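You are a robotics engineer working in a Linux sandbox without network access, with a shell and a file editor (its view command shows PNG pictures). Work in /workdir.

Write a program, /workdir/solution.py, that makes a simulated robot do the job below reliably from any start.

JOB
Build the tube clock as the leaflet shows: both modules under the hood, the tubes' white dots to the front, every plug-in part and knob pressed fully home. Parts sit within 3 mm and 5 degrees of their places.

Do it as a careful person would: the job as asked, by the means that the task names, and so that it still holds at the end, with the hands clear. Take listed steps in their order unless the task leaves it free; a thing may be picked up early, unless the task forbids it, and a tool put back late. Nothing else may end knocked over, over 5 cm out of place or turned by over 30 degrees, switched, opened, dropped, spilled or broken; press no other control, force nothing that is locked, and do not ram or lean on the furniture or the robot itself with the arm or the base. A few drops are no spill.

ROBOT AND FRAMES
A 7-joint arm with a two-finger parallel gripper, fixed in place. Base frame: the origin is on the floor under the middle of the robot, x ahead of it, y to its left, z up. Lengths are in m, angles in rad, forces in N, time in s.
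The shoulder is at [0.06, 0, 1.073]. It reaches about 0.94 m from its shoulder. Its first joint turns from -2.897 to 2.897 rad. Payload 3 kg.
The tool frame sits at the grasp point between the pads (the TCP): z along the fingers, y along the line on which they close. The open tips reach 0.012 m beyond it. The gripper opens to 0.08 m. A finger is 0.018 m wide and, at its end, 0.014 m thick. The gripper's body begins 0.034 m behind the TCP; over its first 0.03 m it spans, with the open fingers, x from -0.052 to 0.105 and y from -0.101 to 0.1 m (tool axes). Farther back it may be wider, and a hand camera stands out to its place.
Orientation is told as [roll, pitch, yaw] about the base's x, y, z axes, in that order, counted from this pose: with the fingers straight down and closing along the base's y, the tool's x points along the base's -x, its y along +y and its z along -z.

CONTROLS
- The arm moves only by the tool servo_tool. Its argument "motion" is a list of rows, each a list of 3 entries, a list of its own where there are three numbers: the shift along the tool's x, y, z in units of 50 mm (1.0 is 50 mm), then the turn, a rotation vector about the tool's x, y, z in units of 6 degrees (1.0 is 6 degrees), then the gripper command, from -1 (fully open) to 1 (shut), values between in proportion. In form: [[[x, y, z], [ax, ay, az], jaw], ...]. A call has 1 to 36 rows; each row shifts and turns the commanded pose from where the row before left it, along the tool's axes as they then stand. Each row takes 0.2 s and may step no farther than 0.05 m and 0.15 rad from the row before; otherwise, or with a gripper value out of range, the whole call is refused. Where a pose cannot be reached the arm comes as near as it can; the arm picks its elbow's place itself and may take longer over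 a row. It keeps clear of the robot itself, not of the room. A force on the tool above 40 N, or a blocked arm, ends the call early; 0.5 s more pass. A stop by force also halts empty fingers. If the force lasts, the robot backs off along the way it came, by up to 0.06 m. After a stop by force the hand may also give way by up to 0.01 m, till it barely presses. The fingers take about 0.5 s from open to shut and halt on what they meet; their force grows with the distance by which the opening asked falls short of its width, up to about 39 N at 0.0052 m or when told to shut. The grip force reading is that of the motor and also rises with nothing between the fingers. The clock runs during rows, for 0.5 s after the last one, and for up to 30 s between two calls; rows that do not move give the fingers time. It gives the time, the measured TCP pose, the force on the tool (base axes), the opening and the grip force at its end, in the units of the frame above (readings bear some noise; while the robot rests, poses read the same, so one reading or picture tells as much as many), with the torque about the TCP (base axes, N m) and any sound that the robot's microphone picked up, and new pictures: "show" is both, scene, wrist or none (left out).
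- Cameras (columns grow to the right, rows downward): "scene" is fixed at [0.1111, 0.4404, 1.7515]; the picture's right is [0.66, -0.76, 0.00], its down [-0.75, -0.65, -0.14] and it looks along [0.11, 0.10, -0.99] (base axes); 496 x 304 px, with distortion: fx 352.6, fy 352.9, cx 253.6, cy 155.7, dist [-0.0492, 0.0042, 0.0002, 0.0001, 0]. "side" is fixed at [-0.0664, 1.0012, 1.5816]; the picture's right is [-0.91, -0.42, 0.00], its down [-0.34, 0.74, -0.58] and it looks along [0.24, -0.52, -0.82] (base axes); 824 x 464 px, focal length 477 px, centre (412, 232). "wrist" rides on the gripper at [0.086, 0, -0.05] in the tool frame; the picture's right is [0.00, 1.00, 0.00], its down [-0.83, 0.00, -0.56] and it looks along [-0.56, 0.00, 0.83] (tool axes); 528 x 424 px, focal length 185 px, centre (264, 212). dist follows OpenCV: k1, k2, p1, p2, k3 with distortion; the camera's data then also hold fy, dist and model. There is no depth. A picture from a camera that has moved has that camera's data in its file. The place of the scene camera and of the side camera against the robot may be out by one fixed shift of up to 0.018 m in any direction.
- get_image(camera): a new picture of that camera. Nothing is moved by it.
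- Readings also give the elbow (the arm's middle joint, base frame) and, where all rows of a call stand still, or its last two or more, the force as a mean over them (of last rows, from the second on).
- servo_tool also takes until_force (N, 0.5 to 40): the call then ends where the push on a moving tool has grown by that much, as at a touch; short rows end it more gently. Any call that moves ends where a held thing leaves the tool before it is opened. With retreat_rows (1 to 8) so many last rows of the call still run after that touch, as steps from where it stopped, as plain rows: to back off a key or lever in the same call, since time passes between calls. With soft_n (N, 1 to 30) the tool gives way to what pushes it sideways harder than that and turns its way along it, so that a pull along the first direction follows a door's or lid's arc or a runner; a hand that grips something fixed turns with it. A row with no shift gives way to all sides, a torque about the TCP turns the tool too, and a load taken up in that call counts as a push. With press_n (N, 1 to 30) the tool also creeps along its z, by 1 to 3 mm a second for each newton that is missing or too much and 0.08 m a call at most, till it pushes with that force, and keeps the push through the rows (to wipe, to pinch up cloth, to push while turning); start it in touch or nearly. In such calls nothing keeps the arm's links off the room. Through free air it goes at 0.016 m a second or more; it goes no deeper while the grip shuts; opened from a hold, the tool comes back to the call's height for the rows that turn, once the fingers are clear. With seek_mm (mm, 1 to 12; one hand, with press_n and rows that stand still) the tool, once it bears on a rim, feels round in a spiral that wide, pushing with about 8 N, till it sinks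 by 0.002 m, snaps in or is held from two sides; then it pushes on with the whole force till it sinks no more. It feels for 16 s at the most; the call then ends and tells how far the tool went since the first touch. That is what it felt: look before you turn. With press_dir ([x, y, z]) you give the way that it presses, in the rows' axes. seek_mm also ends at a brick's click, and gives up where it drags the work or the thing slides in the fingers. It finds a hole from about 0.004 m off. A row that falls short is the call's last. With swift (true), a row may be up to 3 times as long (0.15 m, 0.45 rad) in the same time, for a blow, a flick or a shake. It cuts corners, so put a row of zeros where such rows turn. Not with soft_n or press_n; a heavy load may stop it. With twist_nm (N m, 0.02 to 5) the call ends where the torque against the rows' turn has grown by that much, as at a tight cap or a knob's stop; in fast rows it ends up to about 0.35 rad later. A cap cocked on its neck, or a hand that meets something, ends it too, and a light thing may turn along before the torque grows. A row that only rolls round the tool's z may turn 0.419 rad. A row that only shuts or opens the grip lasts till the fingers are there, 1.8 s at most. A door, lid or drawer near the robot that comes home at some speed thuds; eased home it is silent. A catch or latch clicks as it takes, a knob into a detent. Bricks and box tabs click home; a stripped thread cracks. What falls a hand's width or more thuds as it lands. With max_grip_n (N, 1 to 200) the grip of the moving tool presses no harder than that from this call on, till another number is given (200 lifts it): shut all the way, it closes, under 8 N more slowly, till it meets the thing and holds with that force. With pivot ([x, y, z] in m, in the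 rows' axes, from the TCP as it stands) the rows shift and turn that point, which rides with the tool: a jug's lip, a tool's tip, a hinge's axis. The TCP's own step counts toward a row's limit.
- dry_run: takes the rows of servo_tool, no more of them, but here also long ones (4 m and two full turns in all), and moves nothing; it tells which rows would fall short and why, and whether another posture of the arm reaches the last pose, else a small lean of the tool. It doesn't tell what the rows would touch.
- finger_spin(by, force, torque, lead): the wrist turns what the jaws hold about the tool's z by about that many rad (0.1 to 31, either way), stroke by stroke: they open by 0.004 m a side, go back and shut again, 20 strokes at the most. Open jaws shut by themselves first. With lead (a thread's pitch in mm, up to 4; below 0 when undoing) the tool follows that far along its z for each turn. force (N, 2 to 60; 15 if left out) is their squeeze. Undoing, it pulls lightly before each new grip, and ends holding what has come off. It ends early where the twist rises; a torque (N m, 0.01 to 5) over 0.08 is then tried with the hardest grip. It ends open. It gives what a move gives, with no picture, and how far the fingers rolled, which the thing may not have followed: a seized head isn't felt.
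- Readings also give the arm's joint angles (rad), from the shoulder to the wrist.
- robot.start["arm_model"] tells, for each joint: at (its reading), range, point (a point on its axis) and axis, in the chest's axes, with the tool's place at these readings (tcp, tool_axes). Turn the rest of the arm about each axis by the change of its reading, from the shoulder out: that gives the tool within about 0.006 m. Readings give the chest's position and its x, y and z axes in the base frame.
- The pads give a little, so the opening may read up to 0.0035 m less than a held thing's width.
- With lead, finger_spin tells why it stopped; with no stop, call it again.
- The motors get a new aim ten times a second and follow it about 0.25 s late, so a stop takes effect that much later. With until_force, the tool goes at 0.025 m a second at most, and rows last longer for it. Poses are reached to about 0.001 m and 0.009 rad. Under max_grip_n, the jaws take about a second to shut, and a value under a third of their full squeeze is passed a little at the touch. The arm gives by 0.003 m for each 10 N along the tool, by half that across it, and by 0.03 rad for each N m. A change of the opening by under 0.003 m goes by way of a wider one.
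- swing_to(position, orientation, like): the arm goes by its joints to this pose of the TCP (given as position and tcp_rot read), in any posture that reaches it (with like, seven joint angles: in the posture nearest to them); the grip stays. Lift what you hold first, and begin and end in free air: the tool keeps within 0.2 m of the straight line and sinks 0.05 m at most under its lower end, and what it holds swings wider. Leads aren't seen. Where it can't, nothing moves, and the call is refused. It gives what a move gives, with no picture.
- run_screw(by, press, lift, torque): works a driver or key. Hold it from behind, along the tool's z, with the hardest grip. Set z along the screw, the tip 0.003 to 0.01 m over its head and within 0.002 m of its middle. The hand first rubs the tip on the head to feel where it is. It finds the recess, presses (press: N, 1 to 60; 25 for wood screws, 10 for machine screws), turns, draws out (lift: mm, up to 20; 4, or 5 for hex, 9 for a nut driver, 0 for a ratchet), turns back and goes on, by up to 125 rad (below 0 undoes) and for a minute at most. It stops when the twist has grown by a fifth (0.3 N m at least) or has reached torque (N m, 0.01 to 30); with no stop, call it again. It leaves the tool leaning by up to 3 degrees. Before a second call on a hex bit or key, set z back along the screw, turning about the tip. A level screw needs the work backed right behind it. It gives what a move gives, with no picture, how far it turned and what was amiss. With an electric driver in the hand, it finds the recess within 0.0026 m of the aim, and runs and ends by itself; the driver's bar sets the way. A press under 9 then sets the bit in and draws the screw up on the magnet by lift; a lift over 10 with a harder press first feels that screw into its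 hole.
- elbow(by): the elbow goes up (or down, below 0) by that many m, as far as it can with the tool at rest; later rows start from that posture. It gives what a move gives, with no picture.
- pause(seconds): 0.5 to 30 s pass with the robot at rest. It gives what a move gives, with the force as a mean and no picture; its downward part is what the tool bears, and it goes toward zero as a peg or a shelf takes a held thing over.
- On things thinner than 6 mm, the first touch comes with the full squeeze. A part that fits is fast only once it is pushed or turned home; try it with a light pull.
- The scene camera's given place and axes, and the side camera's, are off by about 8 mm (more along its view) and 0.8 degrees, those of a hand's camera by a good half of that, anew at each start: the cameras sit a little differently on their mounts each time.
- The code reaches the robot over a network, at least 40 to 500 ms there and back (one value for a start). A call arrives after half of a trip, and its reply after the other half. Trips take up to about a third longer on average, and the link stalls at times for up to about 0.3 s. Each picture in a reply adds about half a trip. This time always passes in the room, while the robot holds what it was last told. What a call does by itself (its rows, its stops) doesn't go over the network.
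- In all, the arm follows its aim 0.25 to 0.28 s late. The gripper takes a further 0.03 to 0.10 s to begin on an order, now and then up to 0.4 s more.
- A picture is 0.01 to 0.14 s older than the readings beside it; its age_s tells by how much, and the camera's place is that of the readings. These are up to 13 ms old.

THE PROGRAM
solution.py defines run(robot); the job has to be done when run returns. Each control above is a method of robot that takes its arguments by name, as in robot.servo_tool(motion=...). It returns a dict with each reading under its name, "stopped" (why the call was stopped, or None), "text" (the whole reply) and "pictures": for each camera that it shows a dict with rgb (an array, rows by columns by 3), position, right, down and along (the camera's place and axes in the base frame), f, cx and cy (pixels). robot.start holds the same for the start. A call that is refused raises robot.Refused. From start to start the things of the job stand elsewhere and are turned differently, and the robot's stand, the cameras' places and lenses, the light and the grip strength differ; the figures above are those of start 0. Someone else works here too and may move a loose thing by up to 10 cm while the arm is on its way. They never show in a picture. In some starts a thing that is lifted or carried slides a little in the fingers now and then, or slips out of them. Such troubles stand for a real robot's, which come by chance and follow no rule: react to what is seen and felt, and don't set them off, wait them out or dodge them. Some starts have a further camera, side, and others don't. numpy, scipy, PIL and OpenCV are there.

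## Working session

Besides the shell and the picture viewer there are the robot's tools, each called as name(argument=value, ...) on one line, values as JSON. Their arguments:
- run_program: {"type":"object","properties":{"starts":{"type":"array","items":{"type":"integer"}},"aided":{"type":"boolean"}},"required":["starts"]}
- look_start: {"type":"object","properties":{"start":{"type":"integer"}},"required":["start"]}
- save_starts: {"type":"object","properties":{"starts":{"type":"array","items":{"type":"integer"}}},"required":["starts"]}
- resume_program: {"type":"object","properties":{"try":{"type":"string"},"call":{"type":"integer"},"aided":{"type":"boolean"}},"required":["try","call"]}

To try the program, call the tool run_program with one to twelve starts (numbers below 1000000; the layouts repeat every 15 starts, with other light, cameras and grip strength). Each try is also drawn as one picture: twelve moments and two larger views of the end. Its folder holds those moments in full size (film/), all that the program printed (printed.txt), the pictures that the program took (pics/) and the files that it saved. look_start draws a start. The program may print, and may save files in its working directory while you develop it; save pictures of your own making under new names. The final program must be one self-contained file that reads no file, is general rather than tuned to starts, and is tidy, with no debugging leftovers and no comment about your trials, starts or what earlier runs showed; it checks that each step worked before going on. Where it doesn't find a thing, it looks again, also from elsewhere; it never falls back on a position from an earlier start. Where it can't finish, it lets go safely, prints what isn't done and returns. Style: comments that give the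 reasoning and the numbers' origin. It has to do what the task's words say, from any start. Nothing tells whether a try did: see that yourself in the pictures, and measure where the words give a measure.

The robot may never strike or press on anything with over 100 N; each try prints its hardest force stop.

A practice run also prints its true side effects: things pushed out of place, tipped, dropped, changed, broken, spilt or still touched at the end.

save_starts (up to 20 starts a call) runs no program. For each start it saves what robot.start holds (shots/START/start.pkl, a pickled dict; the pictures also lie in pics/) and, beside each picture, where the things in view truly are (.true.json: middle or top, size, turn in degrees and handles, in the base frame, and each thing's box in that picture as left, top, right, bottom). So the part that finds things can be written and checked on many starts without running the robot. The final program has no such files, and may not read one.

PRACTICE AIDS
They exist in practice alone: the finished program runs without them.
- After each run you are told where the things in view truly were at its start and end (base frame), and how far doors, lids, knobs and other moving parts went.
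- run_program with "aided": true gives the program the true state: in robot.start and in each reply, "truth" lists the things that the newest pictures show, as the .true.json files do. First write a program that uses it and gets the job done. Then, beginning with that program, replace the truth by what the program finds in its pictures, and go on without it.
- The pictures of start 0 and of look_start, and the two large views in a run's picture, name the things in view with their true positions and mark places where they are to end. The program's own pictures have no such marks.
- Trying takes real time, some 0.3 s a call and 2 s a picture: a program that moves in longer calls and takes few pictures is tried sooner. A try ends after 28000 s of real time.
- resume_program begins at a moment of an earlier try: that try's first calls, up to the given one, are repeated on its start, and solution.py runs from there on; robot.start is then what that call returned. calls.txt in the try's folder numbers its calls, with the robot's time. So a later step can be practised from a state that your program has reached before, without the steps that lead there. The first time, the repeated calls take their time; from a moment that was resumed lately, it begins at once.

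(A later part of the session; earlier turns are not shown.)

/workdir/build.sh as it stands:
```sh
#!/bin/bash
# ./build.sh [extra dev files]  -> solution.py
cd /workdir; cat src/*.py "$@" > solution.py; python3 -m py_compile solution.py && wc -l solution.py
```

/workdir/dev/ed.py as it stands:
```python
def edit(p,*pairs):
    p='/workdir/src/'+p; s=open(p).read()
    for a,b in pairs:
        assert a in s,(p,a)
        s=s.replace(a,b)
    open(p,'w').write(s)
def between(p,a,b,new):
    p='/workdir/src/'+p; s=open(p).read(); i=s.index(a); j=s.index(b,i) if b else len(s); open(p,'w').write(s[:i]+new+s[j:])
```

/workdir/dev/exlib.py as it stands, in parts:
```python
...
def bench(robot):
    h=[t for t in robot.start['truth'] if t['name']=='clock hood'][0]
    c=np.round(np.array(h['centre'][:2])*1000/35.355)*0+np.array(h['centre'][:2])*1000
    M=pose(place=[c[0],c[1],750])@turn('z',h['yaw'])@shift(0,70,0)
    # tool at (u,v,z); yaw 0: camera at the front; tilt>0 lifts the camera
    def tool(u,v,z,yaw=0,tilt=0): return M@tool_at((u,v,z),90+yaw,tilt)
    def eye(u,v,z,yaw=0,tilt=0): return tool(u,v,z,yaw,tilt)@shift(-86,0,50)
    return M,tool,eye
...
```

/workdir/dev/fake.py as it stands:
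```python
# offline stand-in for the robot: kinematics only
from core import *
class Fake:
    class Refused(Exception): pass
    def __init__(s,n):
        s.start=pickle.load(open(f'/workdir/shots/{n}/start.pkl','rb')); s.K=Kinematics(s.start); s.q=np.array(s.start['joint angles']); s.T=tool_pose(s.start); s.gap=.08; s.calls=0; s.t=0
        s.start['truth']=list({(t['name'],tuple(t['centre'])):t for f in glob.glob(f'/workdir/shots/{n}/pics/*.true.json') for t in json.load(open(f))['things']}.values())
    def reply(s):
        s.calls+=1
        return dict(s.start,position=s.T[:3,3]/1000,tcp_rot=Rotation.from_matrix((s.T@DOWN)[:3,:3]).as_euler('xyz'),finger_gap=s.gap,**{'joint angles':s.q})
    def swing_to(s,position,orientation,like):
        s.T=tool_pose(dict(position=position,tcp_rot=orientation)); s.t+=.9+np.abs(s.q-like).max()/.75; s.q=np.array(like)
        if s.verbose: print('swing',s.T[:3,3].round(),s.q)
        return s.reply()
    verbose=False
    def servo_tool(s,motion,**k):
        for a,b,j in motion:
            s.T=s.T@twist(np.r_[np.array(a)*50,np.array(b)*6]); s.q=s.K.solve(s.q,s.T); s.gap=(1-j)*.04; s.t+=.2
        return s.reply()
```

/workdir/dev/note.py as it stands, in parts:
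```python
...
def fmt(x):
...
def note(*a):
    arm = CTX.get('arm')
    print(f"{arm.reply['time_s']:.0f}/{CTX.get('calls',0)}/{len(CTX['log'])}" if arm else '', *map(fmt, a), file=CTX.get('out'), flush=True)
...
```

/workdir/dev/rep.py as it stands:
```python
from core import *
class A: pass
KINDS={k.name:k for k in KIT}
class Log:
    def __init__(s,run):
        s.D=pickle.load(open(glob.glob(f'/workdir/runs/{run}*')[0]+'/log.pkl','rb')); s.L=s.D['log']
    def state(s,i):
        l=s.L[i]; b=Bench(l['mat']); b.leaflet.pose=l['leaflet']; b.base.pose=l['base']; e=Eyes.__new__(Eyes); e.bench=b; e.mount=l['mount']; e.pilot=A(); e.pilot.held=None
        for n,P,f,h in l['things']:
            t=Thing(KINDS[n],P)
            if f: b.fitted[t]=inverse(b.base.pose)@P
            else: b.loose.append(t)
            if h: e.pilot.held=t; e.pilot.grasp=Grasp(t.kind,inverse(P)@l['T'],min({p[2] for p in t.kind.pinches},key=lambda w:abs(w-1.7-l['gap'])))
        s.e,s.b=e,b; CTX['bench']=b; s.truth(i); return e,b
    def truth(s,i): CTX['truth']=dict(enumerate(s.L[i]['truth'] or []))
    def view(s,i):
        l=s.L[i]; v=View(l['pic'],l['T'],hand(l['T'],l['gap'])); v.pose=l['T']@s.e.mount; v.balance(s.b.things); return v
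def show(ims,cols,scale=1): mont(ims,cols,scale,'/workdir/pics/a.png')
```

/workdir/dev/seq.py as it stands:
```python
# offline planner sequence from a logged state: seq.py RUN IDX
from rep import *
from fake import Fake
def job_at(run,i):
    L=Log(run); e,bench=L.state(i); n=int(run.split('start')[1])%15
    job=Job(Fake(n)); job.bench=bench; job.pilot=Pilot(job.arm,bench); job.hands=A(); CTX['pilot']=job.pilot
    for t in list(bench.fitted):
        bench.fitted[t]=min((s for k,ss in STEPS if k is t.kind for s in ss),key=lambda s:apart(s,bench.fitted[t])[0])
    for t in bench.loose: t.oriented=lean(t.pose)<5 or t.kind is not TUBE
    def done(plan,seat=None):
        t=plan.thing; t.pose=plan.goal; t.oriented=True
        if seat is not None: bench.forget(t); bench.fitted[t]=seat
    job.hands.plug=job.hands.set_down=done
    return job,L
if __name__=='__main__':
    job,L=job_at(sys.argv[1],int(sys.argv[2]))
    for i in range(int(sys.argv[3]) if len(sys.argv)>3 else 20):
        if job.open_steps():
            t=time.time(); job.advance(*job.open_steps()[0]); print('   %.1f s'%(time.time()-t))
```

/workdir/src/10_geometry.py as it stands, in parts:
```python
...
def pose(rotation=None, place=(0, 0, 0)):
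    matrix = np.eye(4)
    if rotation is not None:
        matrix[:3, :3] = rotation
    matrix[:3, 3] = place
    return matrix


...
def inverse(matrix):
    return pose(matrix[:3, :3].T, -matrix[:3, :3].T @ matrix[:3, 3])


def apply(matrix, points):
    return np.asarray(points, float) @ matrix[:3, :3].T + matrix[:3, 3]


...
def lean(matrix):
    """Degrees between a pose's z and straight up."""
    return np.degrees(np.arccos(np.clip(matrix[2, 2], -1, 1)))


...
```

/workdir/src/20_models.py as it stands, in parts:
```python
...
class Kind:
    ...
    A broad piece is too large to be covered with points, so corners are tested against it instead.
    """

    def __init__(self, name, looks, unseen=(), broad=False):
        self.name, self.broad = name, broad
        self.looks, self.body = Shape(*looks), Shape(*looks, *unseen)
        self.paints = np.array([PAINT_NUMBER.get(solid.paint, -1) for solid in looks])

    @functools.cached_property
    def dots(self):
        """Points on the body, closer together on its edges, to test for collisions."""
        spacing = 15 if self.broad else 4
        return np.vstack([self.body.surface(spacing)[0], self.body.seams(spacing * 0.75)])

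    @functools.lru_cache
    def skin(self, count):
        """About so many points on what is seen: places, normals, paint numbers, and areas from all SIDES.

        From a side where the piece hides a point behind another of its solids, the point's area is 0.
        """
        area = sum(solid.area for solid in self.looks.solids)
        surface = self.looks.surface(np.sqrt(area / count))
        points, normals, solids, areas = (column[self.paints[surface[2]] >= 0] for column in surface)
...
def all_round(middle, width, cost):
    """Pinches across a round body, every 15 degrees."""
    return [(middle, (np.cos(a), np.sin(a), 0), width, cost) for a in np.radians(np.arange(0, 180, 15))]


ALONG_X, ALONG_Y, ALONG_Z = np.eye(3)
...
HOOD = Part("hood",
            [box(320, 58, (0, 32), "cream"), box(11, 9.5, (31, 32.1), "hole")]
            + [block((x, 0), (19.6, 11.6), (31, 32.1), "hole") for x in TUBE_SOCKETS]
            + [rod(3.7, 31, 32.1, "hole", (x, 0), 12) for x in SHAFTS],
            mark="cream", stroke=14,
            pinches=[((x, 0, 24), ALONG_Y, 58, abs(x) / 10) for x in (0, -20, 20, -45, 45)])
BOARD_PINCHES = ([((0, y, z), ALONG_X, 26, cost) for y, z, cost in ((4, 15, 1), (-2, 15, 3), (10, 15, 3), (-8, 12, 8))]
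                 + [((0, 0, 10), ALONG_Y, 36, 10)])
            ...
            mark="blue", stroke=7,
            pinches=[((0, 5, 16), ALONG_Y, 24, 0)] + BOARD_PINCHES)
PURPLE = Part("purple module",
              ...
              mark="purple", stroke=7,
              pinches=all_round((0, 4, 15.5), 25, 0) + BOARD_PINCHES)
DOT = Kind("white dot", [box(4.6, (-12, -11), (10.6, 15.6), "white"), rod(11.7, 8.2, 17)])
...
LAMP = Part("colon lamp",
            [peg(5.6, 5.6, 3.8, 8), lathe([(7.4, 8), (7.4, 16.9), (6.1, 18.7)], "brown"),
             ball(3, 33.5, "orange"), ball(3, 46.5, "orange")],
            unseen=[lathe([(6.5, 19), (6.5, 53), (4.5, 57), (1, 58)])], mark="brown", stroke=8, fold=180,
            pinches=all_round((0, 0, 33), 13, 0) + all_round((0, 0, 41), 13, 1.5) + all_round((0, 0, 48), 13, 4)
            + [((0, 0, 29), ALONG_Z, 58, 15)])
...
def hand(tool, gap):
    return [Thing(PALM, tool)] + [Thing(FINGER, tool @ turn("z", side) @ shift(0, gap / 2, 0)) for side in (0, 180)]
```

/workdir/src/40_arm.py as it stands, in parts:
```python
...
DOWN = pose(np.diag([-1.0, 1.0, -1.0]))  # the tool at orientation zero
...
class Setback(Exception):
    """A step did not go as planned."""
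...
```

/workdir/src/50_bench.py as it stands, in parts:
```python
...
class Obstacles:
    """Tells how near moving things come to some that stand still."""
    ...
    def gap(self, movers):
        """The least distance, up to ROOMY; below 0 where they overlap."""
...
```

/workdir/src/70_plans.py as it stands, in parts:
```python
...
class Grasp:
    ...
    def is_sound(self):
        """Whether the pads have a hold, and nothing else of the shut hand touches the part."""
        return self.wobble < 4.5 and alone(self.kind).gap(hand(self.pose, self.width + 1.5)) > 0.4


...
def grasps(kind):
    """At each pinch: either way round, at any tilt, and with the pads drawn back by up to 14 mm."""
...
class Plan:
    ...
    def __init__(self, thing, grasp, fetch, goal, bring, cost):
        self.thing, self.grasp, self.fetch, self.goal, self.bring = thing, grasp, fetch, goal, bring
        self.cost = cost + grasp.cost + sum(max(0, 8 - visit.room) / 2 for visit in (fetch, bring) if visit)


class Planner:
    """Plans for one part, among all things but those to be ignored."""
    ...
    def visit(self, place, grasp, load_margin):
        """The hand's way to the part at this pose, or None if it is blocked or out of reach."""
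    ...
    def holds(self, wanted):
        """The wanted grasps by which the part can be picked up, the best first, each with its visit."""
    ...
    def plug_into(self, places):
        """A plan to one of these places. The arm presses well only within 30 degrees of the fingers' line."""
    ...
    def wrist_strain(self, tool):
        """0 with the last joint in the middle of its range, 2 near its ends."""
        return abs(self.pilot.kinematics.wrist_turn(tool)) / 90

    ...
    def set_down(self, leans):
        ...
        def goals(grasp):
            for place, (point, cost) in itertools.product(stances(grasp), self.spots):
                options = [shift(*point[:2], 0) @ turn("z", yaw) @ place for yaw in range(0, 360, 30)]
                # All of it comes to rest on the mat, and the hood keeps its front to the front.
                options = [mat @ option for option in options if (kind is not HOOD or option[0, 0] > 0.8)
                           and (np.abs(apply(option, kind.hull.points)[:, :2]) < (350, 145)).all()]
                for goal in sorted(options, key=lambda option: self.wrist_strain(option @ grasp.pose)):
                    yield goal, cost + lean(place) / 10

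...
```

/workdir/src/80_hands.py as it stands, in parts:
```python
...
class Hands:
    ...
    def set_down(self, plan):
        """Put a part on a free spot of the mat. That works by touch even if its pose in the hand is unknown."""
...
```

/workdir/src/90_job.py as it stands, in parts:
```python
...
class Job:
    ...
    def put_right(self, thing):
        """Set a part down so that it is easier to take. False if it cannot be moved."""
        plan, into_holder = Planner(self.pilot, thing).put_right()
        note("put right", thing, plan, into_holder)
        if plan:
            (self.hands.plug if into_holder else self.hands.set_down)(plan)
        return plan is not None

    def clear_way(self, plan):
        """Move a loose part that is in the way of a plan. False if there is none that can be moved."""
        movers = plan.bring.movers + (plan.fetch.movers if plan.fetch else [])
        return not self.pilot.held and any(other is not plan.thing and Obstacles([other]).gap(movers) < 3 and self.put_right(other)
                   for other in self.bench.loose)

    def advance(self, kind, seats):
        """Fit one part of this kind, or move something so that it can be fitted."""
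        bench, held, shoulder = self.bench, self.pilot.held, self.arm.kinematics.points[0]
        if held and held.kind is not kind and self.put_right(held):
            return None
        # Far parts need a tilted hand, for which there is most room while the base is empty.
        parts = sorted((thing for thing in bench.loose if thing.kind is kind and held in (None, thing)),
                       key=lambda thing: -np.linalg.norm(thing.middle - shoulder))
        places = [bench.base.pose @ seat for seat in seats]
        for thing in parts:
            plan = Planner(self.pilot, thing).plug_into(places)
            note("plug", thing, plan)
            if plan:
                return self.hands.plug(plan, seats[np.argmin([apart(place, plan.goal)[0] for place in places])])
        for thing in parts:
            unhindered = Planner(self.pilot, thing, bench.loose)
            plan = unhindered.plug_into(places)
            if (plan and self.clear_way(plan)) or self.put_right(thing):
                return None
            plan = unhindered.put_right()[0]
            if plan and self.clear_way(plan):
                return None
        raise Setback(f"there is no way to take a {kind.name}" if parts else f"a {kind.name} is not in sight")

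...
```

```bash
cd /workdir/dev && export OMP_NUM_THREADS=1 && cat > t9.py <<'E'
from seq import *
job,L=job_at('017_start4',116); b=job.bench
for t in b.loose: note(t)
t=[t for t in b.loose if t.kind is LAMP][0]; P=Planner(job.pilot,t)
note(apply(inverse(b.mat.pose)@t.pose,LAMP.hull.points)[:,2].min())
n=0
for g,v in itertools.islice(P.holds(lambda g:g.tilt<80),30):
    note(g.pose[:3,3],g.tilt,g.wobble,lean(v.tool@DOWN),v.room)
res=[]
for g in grasps(LAMP):
    tool=t.pose@g.pose
    if lean(tool@DOWN)<80 and g.tilt<80 and g.is_sound:
        h=hand(tool,g.width+8); gaps={o.kind.name:round(Obstacles([o]).gap(h),1) for o in (b.mat,b.holders,b.base)}
        res.append((min(gaps.values()),fmt(g.pose[:3,3]),g.width,round(g.tilt),round(lean(tool@DOWN)),gaps,bool(P.visit(t.pose,g,-1.5))))
for r in sorted(res,key=lambda r:-r[0])[:14]: print(r)
E
python3 t9.py
```

```text
0/0/0 <knob (254 0.1 0.4) t0.0 y1.1 err(0.6 0.2 -0.5) t0 y40>
0/0/0 <knob (-300 -19.7 0.3) t0.0 y91.5 err(-0.4 0 -0.6) t0 y0>
0/0/0 <number (-300.2 69.8 2.1) t0.0 y-0.2 err(0.1 -0.4 -0.6) t0 y0>
0/0/0 <number (-230.2 70.1 2) t0.0 y0.5 err(-0.7 -0.1 -0.7) t0 y0>
0/0/0 <number (289.6 124.1 12.8) t92.8 y76.0 err(0.7 -0.1 -0.5) t93 y76>
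0/0/0 <number (319.5 -72.2 0.4) t0.0 y-49.3 err(132.5 -135.9 9.7) t58 y200>
0/0/0 <colon (-96.7 -109.9 8.3) t91.7 y93.7 err(132.9 -127 -22.3) t0 y53>
0/0/0 0.21
0/0/0 (10.5 -6.1 40) 60.00 3.11 32.01 16.56
0/0/0 (10 -5.8 36.1) 75.00 1.96 17.35 20.00
0/0/0 (11.7 -6.8 36.6) 75.00 3.43 17.35 20.00
0/0/0 (13.1 -3.5 36.6) 75.00 2.74 19.47 6.87
0/0/0 (13.1 -3.5 36.6) 75.00 2.74 19.47 16.69
0/0/0 (10.5 -6.1 48) 60.00 3.28 32.01 9.63
0/0/0 (10 -5.8 44.1) 75.00 2.31 17.35 20.00
0/0/0 (11.7 -6.8 44.6) 75.00 3.80 17.35 20.00
0/0/0 (13.1 -3.5 44.6) 75.00 3.15 19.47 8.94
0/0/0 (13.1 -3.5 44.6) 75.00 3.15 19.47 16.69
0/0/0 (10 -5.8 51.1) 75.00 2.94 17.35 19.31
(np.float64(4.5), '(11.7 -6.8 36.6)', 13, 75, 17, {'mat': np.float64(4.5), 'holders': np.float64(13.7), 'base': 20.0}, False)
(np.float64(4.5), '(11.7 -6.8 36.6)', 13, 75, 17, {'mat': np.float64(4.5), 'holders': 20.0, 'base': 20.0}, True)
(np.float64(4.3), '(11.7 -6.8 44.6)', 13, 75, 17, {'mat': np.float64(4.3), 'holders': np.float64(15.7), 'base': 20.0}, False)
(np.float64(4.3), '(11.7 -6.8 44.6)', 13, 75, 17, {'mat': np.float64(4.3), 'holders': 20.0, 'base': 20.0}, True)
(np.float64(2.6), '(10 -5.8 36.1)', 13, 75, 17, {'mat': np.float64(2.6), 'holders': np.float64(11.7), 'base': 20.0}, False)
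(np.float64(2.6), '(10 -5.8 36.1)', 13, 75, 17, {'mat': np.float64(2.6), 'holders': 20.0, 'base': 20.0}, True)
(np.float64(2.3), '(10 -5.8 44.1)', 13, 75, 17, {'mat': np.float64(2.3), 'holders': np.float64(13.7), 'base': 20.0}, False)
(np.float64(2.3), '(10 -5.8 44.1)', 13, 75, 17, {'mat': np.float64(2.3), 'holders': 20.0, 'base': 20.0}, True)
(np.float64(2.1), '(10.5 -6.1 40)', 13, 60, 32, {'mat': np.float64(2.1), 'holders': np.float64(16.6), 'base': 20.0}, True)
(np.float64(2.1), '(13.1 -3.5 36.6)', 13, 75, 19, {'mat': np.float64(2.1), 'holders': np.float64(6.9), 'base': np.float64(16.7)}, True)
(np.float64(2.1), '(13.1 -3.5 36.6)', 13, 75, 19, {'mat': np.float64(2.1), 'holders': 20.0, 'base': np.float64(16.7)}, True)
(np.float64(2.1), '(10 -5.8 51.1)', 13, 75, 17, {'mat': np.float64(2.1), 'holders': np.float64(15.6), 'base': 20.0}, False)
(np.float64(2.1), '(10 -5.8 51.1)', 13, 75, 17, {'mat': np.float64(2.1), 'holders': np.float64(19.3), 'base': 20.0}, True)
(np.float64(1.9), '(10.5 -6.1 48)', 13, 60, 32, {'mat': np.float64(1.9), 'holders': np.float64(9.6), 'base': 20.0}, True)
```

```bash
cd /workdir/dev && export OMP_NUM_THREADS=1 && cat > t9.py <<'E'
from seq import *
job,L=job_at('017_start4',116); b=job.bench
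t=[t for t in b.loose if t.kind is LAMP][0]; P=Planner(job.pilot,t)
for g,v in itertools.islice(P.holds(lambda g:g.tilt<80),30):
    pieces=hand(g.pose,g.width)
    note(g.pose[:3,3],g.tilt,g.pose[2,0],[apply(p.pose,p.kind.body.points)[:,2].min() for p in pieces], v.joints)
t0=time.time(); note(P.set_down((0,0.1)),time.time()-t0)
print([(tuple(p[:2]),round(c,1)) for p,c in P.spots])
E
python3 t9.py
```

```text
0/0/0 (10.5 -6.1 40) 60.00 -0.87 (-38 26.2 26.2) (1.7 0.5 -0.1 2 -0.4 1.1 -0.5)
0/0/0 (10 -5.8 36.1) 75.00 -0.97 (-60.2 24.3 24.3) (1.6 0.4 -0.1 2.1 -0.3 0.8 -0.6)
0/0/0 (11.7 -6.8 36.6) 75.00 -0.97 (-59.7 24.8 24.8) (1.6 0.4 -0.1 2.1 -0.3 0.8 -0.6)
0/0/0 (13.1 -3.5 36.6) 75.00 0.97 (-8.5 24.8 24.8) (2.3 0.7 -0.9 2 0.4 1.1 2)
0/0/0 (13.1 -3.5 36.6) 75.00 -0.97 (-59.7 24.8 24.8) (1.5 0.4 0 2 -0.1 1 -0.8)
0/0/0 (10.5 -6.1 48) 60.00 -0.87 (-30 34.2 34.2) (1.7 0.5 -0.1 1.9 -0.4 1.1 -0.5)
0/0/0 (10 -5.8 44.1) 75.00 -0.97 (-52.2 32.3 32.3) (1.6 0.4 -0.1 2.1 -0.3 0.8 -0.5)
0/0/0 (11.7 -6.8 44.6) 75.00 -0.97 (-51.7 32.8 32.8) (1.6 0.4 -0.1 2.1 -0.3 0.8 -0.5)
0/0/0 (13.1 -3.5 44.6) 75.00 0.97 (-0.5 32.8 32.8) (2.3 0.7 -0.9 1.9 0.4 1.1 2)
0/0/0 (13.1 -3.5 44.6) 75.00 -0.97 (-51.7 32.8 32.8) (1.5 0.5 0 2 -0.1 1.1 -0.8)
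0/0/0 (10 -5.8 51.1) 75.00 -0.97 (-45.2 39.3 39.3) (1.6 0.4 -0.1 2.1 -0.3 0.8 -0.5)
0/0/0 None 4.51
[((np.int64(0), np.int64(-73)), np.float64(0.0)), ((np.int64(-40), np.int64(-110)), np.float64(0.0)), ((np.int64(80), np.int64(-73)), np.float64(0.0)), ((np.int64(40), np.int64(-73)), np.float64(0.0)), ((np.int64(-40), np.int64(-73)), np.float64(0.0)), ((np.int64(-80), np.int64(-73)), np.float64(0.0)), ((np.int64(0), np.int64(-110)), np.float64(0.1)), ((np.int64(120), np.int64(-73)), np.float64(0.4)), ((np.int64(40), np.int64(-110)), np.float64(1.2)), ((np.int64(-320), np.int64(-110)), np.float64(1.8)), ((np.int64(80), np.int64(-110)), np.float64(2.1)), ((np.int64(120), np.int64(-110)), np.float64(2.8)), ((np.int64(320), np.int64(1)), np.float64(3.8)), ((np.int64(-160), np.int64(-73)), np.float64(4.0)), ((np.int64(160), np.int64(-36)), np.float64(4.7)), ((np.int64(40), np.int64(-36)), np.float64(4.7)), ((np.int64(80), np.int64(-36)), np.float64(4.7)), ((np.int64(120), np.int64(-36)), np.float64(4.7)), ((np.int64(0), np.int64(-36)), np.float64(4.7)), ((np.int64(-120), np.int64(-36)), np.float64(4.7)), ((np.int64(-40), np.int64(-36)), np.float64(4.7)), ((np.int64(-80), np.int64(-36)), np.float64(4.7)), ((np.int64(-160), np.int64(-36)), np.float64(4.7)), ((np.int64(160), np.int64(-73)), np.float64(4.9)), ((np.int64(-120), np.int64(-110)), np.float64(5.0)), ((np.int64(-120), np.int64(-73)), np.float64(5.0)), ((np.int64(-80), np.int64(-110)), np.float64(5.0)), ((np.int64(-280), np.int64(-110)), np.float64(5.3)), ((np.int64(200), np.int64(-36)), np.float64(5.9)), ((np.int64(160), np.int64(-110)), np.float64(6.7))]
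```

```bash
cd /workdir/dev && export OMP_NUM_THREADS=1 && cat > e.py <<'E'
from ed import *
edit('20_models.py',
 ("pinches=[((0, 5, 16), ALONG_Y, 24, 0)] + BOARD_PINCHES)","pinches=[((0, 5.3, 16), ALONG_Y, 24.2, 0)] + BOARD_PINCHES)"),
 ("all_round((0, 4, 15.5), 25, 0)","all_round((0, 4, 15.5), 25.4, 0)"))
edit('70_plans.py',
 ('''    @functools.cached_property
    def wobble(self):''','''    @functools.cached_property
    def depth(self):
        """How far the part would have to slide along the fingers to leave them."""
        return 12 - apply(inverse(self.pose), self.contact)[:, 2].min()

    @functools.cached_property
    def wobble(self):'''),
 ("return self.wobble < 4.5 and alone","return self.wobble < 4.5 and self.depth > 3.5 and alone"),
 ("self.cost = cost + grasp.cost + sum(max(0, 8 - visit.room) / 2 for visit in (fetch, bring) if visit)",
  "self.cost = (cost + grasp.cost + grasp.wobble + max(0, 8 - grasp.depth)\n                     + sum(max(0, 8 - visit.room) / 2 for visit in (fetch, bring) if visit))"),
 ('''                for goal in sorted(options, key=lambda option: self.wrist_strain(option @ grasp.pose)):
''','''                # With the wrist a quarter turn from its middle, a lying part can next be taken either way round.
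                for goal in sorted(options, key=lambda option: abs(self.wrist_strain(option @ grasp.pose) - (lean(place) > 80))):
'''))
E
python3 e.py; python3 seq.py 017_start4 116 6; python3 seq.py 017_start8 50; python3 - <<'E'
from seq import *
job,L=job_at('017_start8',50); b=job.bench
for t in b.loose: note(t)
ims=[np.ascontiguousarray(L.L[i]['pic']['rgb'][::-1,::-1]) for i in (1,6)]; show(ims,2)
E
```

```text
0/0/0 plug <colon (-96.7 -109.9 8.3) t91.7 y93.7 err(132.9 -127 -22.3) t0 y53> None
0/0/0 put right <colon (-96.7 -109.9 8.3) t91.7 y93.7 err(132.9 -127 -22.3) t0 y53> [cost 25.0 tcp(10.5 -6.1 40) tilt 60 (y90 t32 o29 r17) -> (14.5 -47.9 7.4) t90 (y150 t30 o29 r20)] False
   15.7 s
0/0/0 plug <colon (14.5 -47.9 7.4) t90.0 y150.0 err(258.6 -90 -22.3) t0 y53> None
0/0/0 put right <colon (14.5 -47.9 7.4) t90.0 y150.0 err(258.6 -90 -22.3) t0 y53> [cost 21.0 tcp(8.4 -4.8 50.6) tilt 75 (y-30 t15 o29 r20) -> (-120 -110 0) t0 (y90 t75 o29 r6)] False
   5.2 s
0/0/0 plug <colon (-120 -110 0) t0.0 y-150.0 err(138.6 -127 -0.7) t0 y53> [cost 1.9 tcp(0 0 33) tilt 0 (y90 t0 o29 r20) -> (0.5 60.5 46) t0 (y60 t0 o29 r12)]
   0.6 s
0/0/0 plug <number (-300.2 69.8 2.1) t0.0 y-0.2 err(0.1 -0.4 -0.6) t0 y0> [cost 2.3 tcp(0 0 41) tilt 0 (y45 t0 o36 r7) -> (-71.5 60.4 46) t0 (y45 t0 o36 r15)]
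   3.0 s
0/0/0 plug <number (-230.2 70.1 2) t0.0 y0.5 err(-0.7 -0.1 -0.7) t0 y0> [cost 1.6 tcp(0 0 41) tilt 0 (y60 t0 o36 r8) -> (72.5 60.5 46) t0 (y60 t0 o36 r14)]
   0.6 s
0/0/0 plug <number (289.6 124.1 12.8) t92.8 y76.0 err(0.7 -0.1 -0.5) t93 y76> None
0/0/0 plug <number (319.5 -72.2 0.4) t0.0 y-49.3 err(132.5 -135.9 9.7) t58 y200> [cost 3.2 tcp(0 0 43) tilt 0 (y26 t0 o36 r20) -> (-33.5 60.4 46) t0 (y75 t0 o36 r6)]
   1.2 s
0/0/0 plug <blue (227.1 -62.6 1.6) t30.3 y-104.9 err(-0.7 0.4 -0.2) t30 y-104> None
0/0/0 put right <blue (227.1 -62.6 1.6) t30.3 y-104.9 err(-0.7 0.4 -0.2) t30 y-104> [cost 16.5 tcp(0 13.6 28.5) tilt 15 (y-105 t45 o42 r2) -> (225 -85 2.5) t0 (y0 t15 o42 r10)] True
   5.3 s
0/0/0 plug <blue (225 -85 2.5) t0.0 y0.0 err(-7.7 -20.5 2.1) t30 y-104> [cost 3.1 tcp(0 5.3 24) tilt 0 (y90 t0 o40 r9) -> (-112 60 26) t0 (y90 t0 o40 r9)]
   6.9 s
0/0/0 plug <purple (-245.7 -59.2 1.3) t29.4 y-38.2 err(-0.2 0.4 -0.5) t30 y-38> None
0/0/0 put right <number (-230.1 70.2 1.8) t0.0 y-0.3 err(-0.4 0 -0.7) t0 y0> [cost 4.2 tcp(0 0 41) tilt 0 (y-105 t0 o36 r16) -> (-319.9 -110.1 0) t0 (y105 t0 o36 r20)] False
   13.5 s
0/0/0 plug <purple (-245.7 -59.2 1.3) t29.4 y-38.2 err(-0.2 0.4 -0.5) t30 y-38> None
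0/0/0 put right <colon (-194.1 3.4 0.5) t0.0 y74.6 err(0.21 -0.21 -0.04) t0 y186> [cost 9.0 tcp(0 0 33) tilt 0 (y-15 t0 o29 r8) -> (320 1 0) t0 (y30 t0 o29 r5)] False
   14.6 s
0/0/0 plug <purple (-245.7 -59.2 1.3) t29.4 y-38.2 err(-0.2 0.4 -0.5) t30 y-38> [cost 20.1 tcp(-4.9 -0.9 27.6) tilt 30 (y101 t22 o33 r4) -> (112 60.2 26) t0 (y135 t30 o41 r2)]
   1.9 s
0/0/0 plug <hood (0 -69.7 0.1) t0.0 y-0.0 err(-0.11 -0.41 -0.32) t0 y0> [cost 1.1 tcp(0 0 24) tilt 0 (y90 t0 o74 r20) -> (0 60.1 22) t0 (y90 t0 o74 r12)]
   1.6 s
0/0/0 plug <colon (320 1 0) t0.0 y120.0 err(514.3 -2.6 -0.5) t0 y186> [cost 2.3 tcp(0 0 33) tilt 0 (y15 t0 o29 r7) -> (0 60.1 46) t0 (y75 t0 o29 r12)]
   1.6 s
0/0/0 plug <number (-299.5 94.8 13.5) t94.3 y-10.3 err(0.5 -0.9 -0.5) t93 y-9> None
0/0/0 plug <number (-319.9 -110.1 0) t0.0 y-150.0 err(-90.3 -180.1 -2.5) t0 y0> [cost 1.6 tcp(0 0 41) tilt 0 (y-75 t0 o36 r20) -> (-72 60.1 46) t0 (y75 t0 o36 r14)]
   2.0 s
0/0/0 plug <number (-299.5 94.8 13.5) t94.3 y-10.3 err(0.5 -0.9 -0.5) t93 y-9> None
0/0/0 plug <number (299.9 70 2) t0.0 y-0.5 err(0 -0.6 -0.5) t0 y0> [cost 2.2 tcp(0 0 41) tilt 0 (y75 t0 o36 r7) -> (72 60.2 46) t0 (y75 t0 o36 r14)]
   1.2 s
0/0/0 plug <number (-299.5 94.8 13.5) t94.3 y-10.3 err(0.5 -0.9 -0.5) t93 y-9> None
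0/0/0 plug <number (230 70 1.7) t0.0 y-0.7 err(0.1 0 -0.8) t0 y0> [cost 3.2 tcp(0 0 43) tilt 0 (y74 t0 o36 r20) -> (-34 60.1 46) t0 (y75 t0 o36 r6)]
   1.9 s
0/0/0 plug <number (-299.5 94.8 13.5) t94.3 y-10.3 err(0.5 -0.9 -0.5) t93 y-9> None
0/0/0 put right <number (-299.5 94.8 13.5) t94.3 y-10.3 err(0.5 -0.9 -0.5) t93 y-9> [cost 26.6 tcp(-6.8 -6.8 38.4) tilt 105 (y-5 t15 o28 r17) -> (-120.1 -144 11.8) t90 (y0 t15 o36 r20)] False
   20.2 s
0/0/0 plug <number (-120.1 -144 11.8) t90.0 y-0.0 err(109.7 -180.1 -24.7) t0 y0> None
0/0/0 put right <number (-120.1 -144 11.8) t90.0 y-0.0 err(109.7 -180.1 -24.7) t0 y0> [cost 22.5 tcp(-8.2 -8.2 53.1) tilt 75 (y-180 t15 o36 r2) -> (0.1 -72.9 0) t0 (y105 t75 o36 r4)] False
   6.8 s
0/0/0 plug <number (0.1 -72.9 0) t0.0 y-30.0 err(229.7 -143.1 -2.5) t0 y0> [cost 3.2 tcp(0 0 43) tilt 0 (y45 t0 o36 r20) -> (34 60.1 46) t0 (y75 t0 o36 r6)]
   1.3 s
0/0/0 plug <knob (-306.2 -12.7 -0.1) t0.0 y-0.9 err(-0.8 -0.1 -0.8) t0 y9> [cost 5.2 tcp(0 0 14) tilt 0 (y-61 t0 o36 r20) -> (-144 60 56) t0 (y45 t0 o36 r4)]
   1.3 s
0/0/0 plug <knob (270 -19.9 0.2) t0.0 y109.1 err(-0.2 0.1 -0.5) t0 y0> [cost 5.6 tcp(0 0 14) tilt 0 (y49 t0 o36 r20) -> (144 60.2 56) t0 (y60 t0 o36 r2)]
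   0.6 s
0/0/0 <blue (227.1 -62.6 1.6) t30.3 y-104.9 err(-0.7 0.4 -0.2) t30 y-104>
0/0/0 <purple (-245.7 -59.2 1.3) t29.4 y-38.2 err(-0.2 0.4 -0.5) t30 y-38>
0/0/0 <knob (270 -19.9 0.2) t0.0 y109.1 err(-0.2 0.1 -0.5) t0 y0>
0/0/0 <knob (-306.2 -12.7 -0.1) t0.0 y-0.9 err(-0.8 -0.1 -0.8) t0 y9>
0/0/0 <number (299.9 70 2) t0.0 y-0.5 err(0 -0.6 -0.5) t0 y0>
0/0/0 <number (230 70 1.7) t0.0 y-0.7 err(0.1 0 -0.8) t0 y0>
0/0/0 <number (-299.5 94.8 13.5) t94.3 y-10.3 err(0.5 -0.9 -0.5) t93 y-9>
0/0/0 <number (-230.1 70.2 1.8) t0.0 y-0.3 err(-0.4 0 -0.7) t0 y0>
0/0/0 <colon (-194.1 3.4 0.5) t0.0 y74.6 err(0.21 -0.21 -0.04) t0 y186>
0/0/0 <hood (0 -69.7 0.1) t0.0 y-0.0 err(-0.11 -0.41 -0.32) t0 y0>
```

View /workdir/pics/a.png

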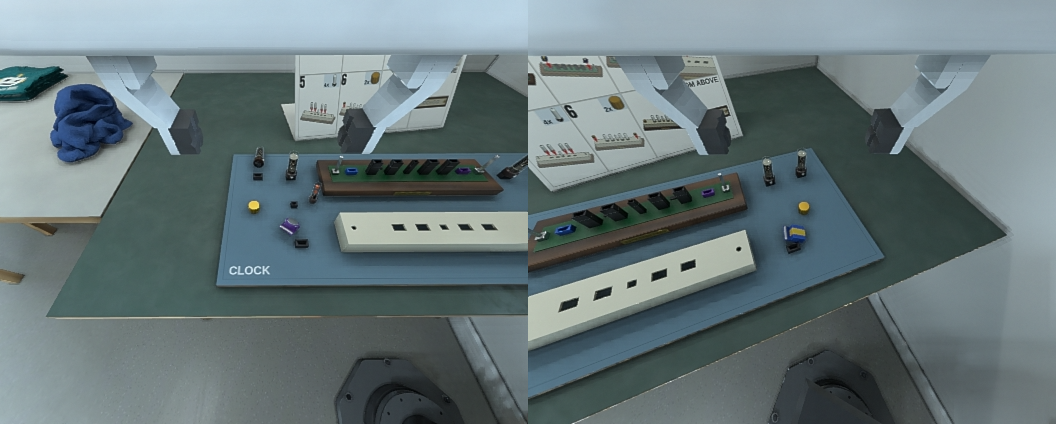

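```bash
cd /workdir/dev && export OMP_NUM_THREADS=1 && cat > e.py <<'E'
from ed import *
between('90_job.py','''        for thing in parts:
            unhindered''','''        raise Setback(f"there is no way''','''        # The lamp topples easily and the hood is large, so they are the last to be moved out of the way.
        sturdy = [thing for thing in bench.loose if thing.kind not in (LAMP, HOOD)]
        for movable, thing in itertools.product((sturdy, bench.loose), parts):
            unhindered = Planner(self.pilot, thing, movable)
            if self.clear_way(unhindered.plug_into(places)) or (movable is sturdy and self.put_right(thing)):
                return None
            if self.clear_way(unhindered.put_right()[0]):
                return None
''')
between('90_job.py','''        movers = plan.bring''','''    def advance''','''        if not plan or self.pilot.held:
            return False
        movers = plan.bring.movers + plan.fetch.movers
        return any(other is not plan.thing and Obstacles([other]).gap(movers) < 3 and self.put_right(other)
                   for other in self.bench.loose)

''')
E
python3 e.py; python3 seq.py 017_start8 50 6 | cut -c1-220; cd ..; ./build.sh dev/note.py
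```

```text
0/0/0 plug <blue (227.1 -62.6 1.6) t30.3 y-104.9 err(-0.7 0.4 -0.2) t30 y-104> None
0/0/0 put right <blue (227.1 -62.6 1.6) t30.3 y-104.9 err(-0.7 0.4 -0.2) t30 y-104> [cost 16.5 tcp(0 13.6 28.5) tilt 15 (y-105 t45 o42 r2) -> (225 -85 2.5) t0 (y0 t15 o42 r10)] True
   6.4 s
0/0/0 plug <blue (225 -85 2.5) t0.0 y0.0 err(-7.7 -20.5 2.1) t30 y-104> [cost 3.1 tcp(0 5.3 24) tilt 0 (y90 t0 o40 r9) -> (-112 60 26) t0 (y90 t0 o40 r9)]
   9.2 s
0/0/0 plug <purple (-245.7 -59.2 1.3) t29.4 y-38.2 err(-0.2 0.4 -0.5) t30 y-38> None
0/0/0 put right <purple (-245.7 -59.2 1.3) t29.4 y-38.2 err(-0.2 0.4 -0.5) t30 y-38> [cost 11.2 tcp(0 0 22.4) tilt 30 (y-38 t1 o33 r2) -> (-225 -85 2.5) t0 (y0 t30 o41 r10)] True
   7.1 s
0/0/0 plug <purple (-225 -85 2.5) t0.0 y0.0 err(17.5 -29.2 2) t30 y-38> [cost 4.3 tcp(0 4 23.5) tilt 0 (y105 t0 o41 r9) -> (112 60.2 26) t0 (y105 t0 o41 r9)]
   2.2 s
0/0/0 plug <hood (0 -69.7 0.1) t0.0 y-0.0 err(-0.11 -0.41 -0.32) t0 y0> [cost 1.1 tcp(0 0 24) tilt 0 (y90 t0 o74 r20) -> (0 60.1 22) t0 (y90 t0 o74 r12)]
   2.2 s
0/0/0 plug <colon (-194.1 3.4 0.5) t0.0 y74.6 err(0.21 -0.21 -0.04) t0 y186> [cost 3.4 tcp(0 0 33) tilt 0 (y-15 t0 o29 r8) -> (0 60.1 46) t0 (y90 t0 o29 r12)]
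   5.0 s
2030 solution.py
```

run_program(starts=[0,4,8], aided=true)

```text
start 0: the program ran to its end; ended at 970 s after 442 calls; force stops 0; side effects: none; picture: runs/018_start0/film.png
truly, at the start (base frame, m): clock hood middle [0.198, 0.509, 0.766], turned -45.0 degrees; blue power module middle [0.346, 0.339, 0.762], turned -45.0 degrees; purple timer module middle [0.028, 0.658, 0.762], turned -45.0 degrees; number tube middle [0.085, 0.82, 0.786], turned -45.0 degrees; number tube middle [0.134, 0.771, 0.786], turned -45.0 degrees; number tube middle [0.46, 0.445, 0.786], turned -45.0 degrees; number tube middle [0.469, 0.35, 0.761], turned 154.0 degrees; colon lamp middle [-0.07, 0.79, 0.769], turned -20.0 degrees; brass knob middle [0.017, 0.775, 0.758], turned -27.0 degrees; brass knob middle [0.444, 0.356, 0.758], turned -103.0 degrees
truly, at the end (base frame, m): clock hood middle [0.29, 0.601, 0.788], turned -45.0 degrees; blue power module middle [0.211, 0.68, 0.786], turned -45.0 degrees; purple timer module middle [0.369, 0.522, 0.786], turned -45.0 degrees; number tube middle [0.239, 0.652, 0.831], turned -44.0 degrees; number tube middle [0.341, 0.55, 0.831], turned -44.0 degrees; number tube middle [0.266, 0.625, 0.831], turned -45.0 degrees; number tube middle [0.314, 0.577, 0.83], turned -46.0 degrees; colon lamp middle [0.29, 0.601, 0.825], turned 133.0 degrees; brass knob middle [0.188, 0.703, 0.814], turned -90.0 degrees; brass knob middle [0.392, 0.499, 0.814], turned -169.0 degrees; clock base middle [0.29, 0.601, 0.783], turned -45.0 degrees; clock board middle [0.248, 0.559, 0.75], turned -45.0 degrees; clock leaflet middle [0.463, 0.795, 0.873], turned -49.0 degrees

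start 4: the program ran to its end; ended at 1094 s after 540 calls; force stops 0; side effects: none; picture: runs/018_start4/film.png
truly, at the start (base frame, m): clock hood middle [0.233, 0.474, 0.766], turned -45.0 degrees; blue power module middle [0.378, 0.325, 0.76], turned 47.0 degrees; purple timer module middle [0.087, 0.642, 0.76], turned 7.0 degrees; number tube middle [0.12, 0.785, 0.786], turned -45.0 degrees; number tube middle [0.17, 0.735, 0.786], turned -45.0 degrees; number tube middle [0.46, 0.436, 0.774], turned 155.0 degrees; number tube middle [0.556, 0.435, 0.761], turned 31.0 degrees; colon lamp middle [0.112, 0.718, 0.779], turned 8.0 degrees; brass knob middle [0.057, 0.721, 0.758], turned -45.0 degrees; brass knob middle [0.462, 0.344, 0.758], turned -5.0 degrees; clock board middle [0.283, 0.523, 0.75], turned -45.0 degrees; clock base middle [0.325, 0.566, 0.783], turned -45.0 degrees
truly, at the end (base frame, m): clock hood middle [0.325, 0.566, 0.788], turned -45.0 degrees; blue power module middle [0.246, 0.645, 0.786], turned -44.0 degrees; purple timer module middle [0.404, 0.486, 0.786], turned -45.0 degrees; number tube middle [0.274, 0.617, 0.83], turned -45.0 degrees; number tube middle [0.376, 0.515, 0.831], turned -44.0 degrees; number tube middle [0.301, 0.589, 0.831], turned -45.0 degrees; number tube middle [0.349, 0.542, 0.831], turned -43.0 degrees; colon lamp middle [0.325, 0.566, 0.825], turned -47.0 degrees; brass knob middle [0.223, 0.667, 0.814], turned 74.0 degrees; brass knob middle [0.427, 0.464, 0.814], turned -162.0 degrees; clock base middle [0.325, 0.566, 0.783], turned -45.0 degrees; clock board middle [0.283, 0.523, 0.75], turned -45.0 degrees; clock leaflet middle [0.604, 0.672, 0.873], turned -29.0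 degrees

start 8: the program ran to its end; ended at 1383 s after 623 calls; force stops 0; side effects: none; picture: runs/018_start8/film.png
truly, at the start (base frame, m): clock hood middle [0.163, 0.474, 0.766], turned -45.0 degrees; blue power module middle [0.331, 0.313, 0.76], turned -149.0 degrees; purple timer module middle [0.001, 0.655, 0.76], turned -83.0 degrees; number tube middle [0.093, 0.825, 0.761], turned -54.0 degrees; number tube middle [0.099, 0.735, 0.786], turned -45.0 degrees; number tube middle [0.424, 0.41, 0.786], turned -45.0 degrees; number tube middle [0.474, 0.361, 0.786], turned -45.0 degrees; colon lamp middle [0.077, 0.663, 0.779], turned 141.0 degrees; brass knob middle [-0.013, 0.73, 0.758], turned -36.0 degrees; brass knob middle [0.389, 0.318, 0.758], turned -45.0 degrees; clock board middle [0.212, 0.523, 0.75], turned -45.0 degrees; clock base middle [0.255, 0.566, 0.783], turned -45.0 degrees
truly, at the end (base frame, m): clock hood middle [0.255, 0.565, 0.788], turned -45.0 degrees; blue power module middle [0.175, 0.645, 0.786], turned -45.0 degrees; purple timer module middle [0.334, 0.486, 0.786], turned -45.0 degrees; number tube middle [0.278, 0.541, 0.83], turned -46.0 degrees; number tube middle [0.203, 0.616, 0.831], turned -45.0 degrees; number tube middle [0.23, 0.589, 0.83], turned -46.0 degrees; number tube middle [0.305, 0.514, 0.83], turned -45.0 degrees; colon lamp middle [0.254, 0.565, 0.825], turned -48.0 degrees; brass knob middle [0.152, 0.667, 0.814], turned -146.0 degrees; brass knob middle [0.356, 0.464, 0.814], turned -1.0 degrees; clock base middle [0.254, 0.565, 0.783], turned -45.0 degrees; clock board middle [0.212, 0.523, 0.75], turned -45.0 degrees; clock leaflet middle [0.441, 0.766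, 0.873], turned -37.0 degrees
Setback: the fingers missed the purple module.
Setback: the hand met something: stopped in row 11: the force on the tool changed by as much as was asked; the commanded pose now lies on the row's line, as far along as the tool got.
```

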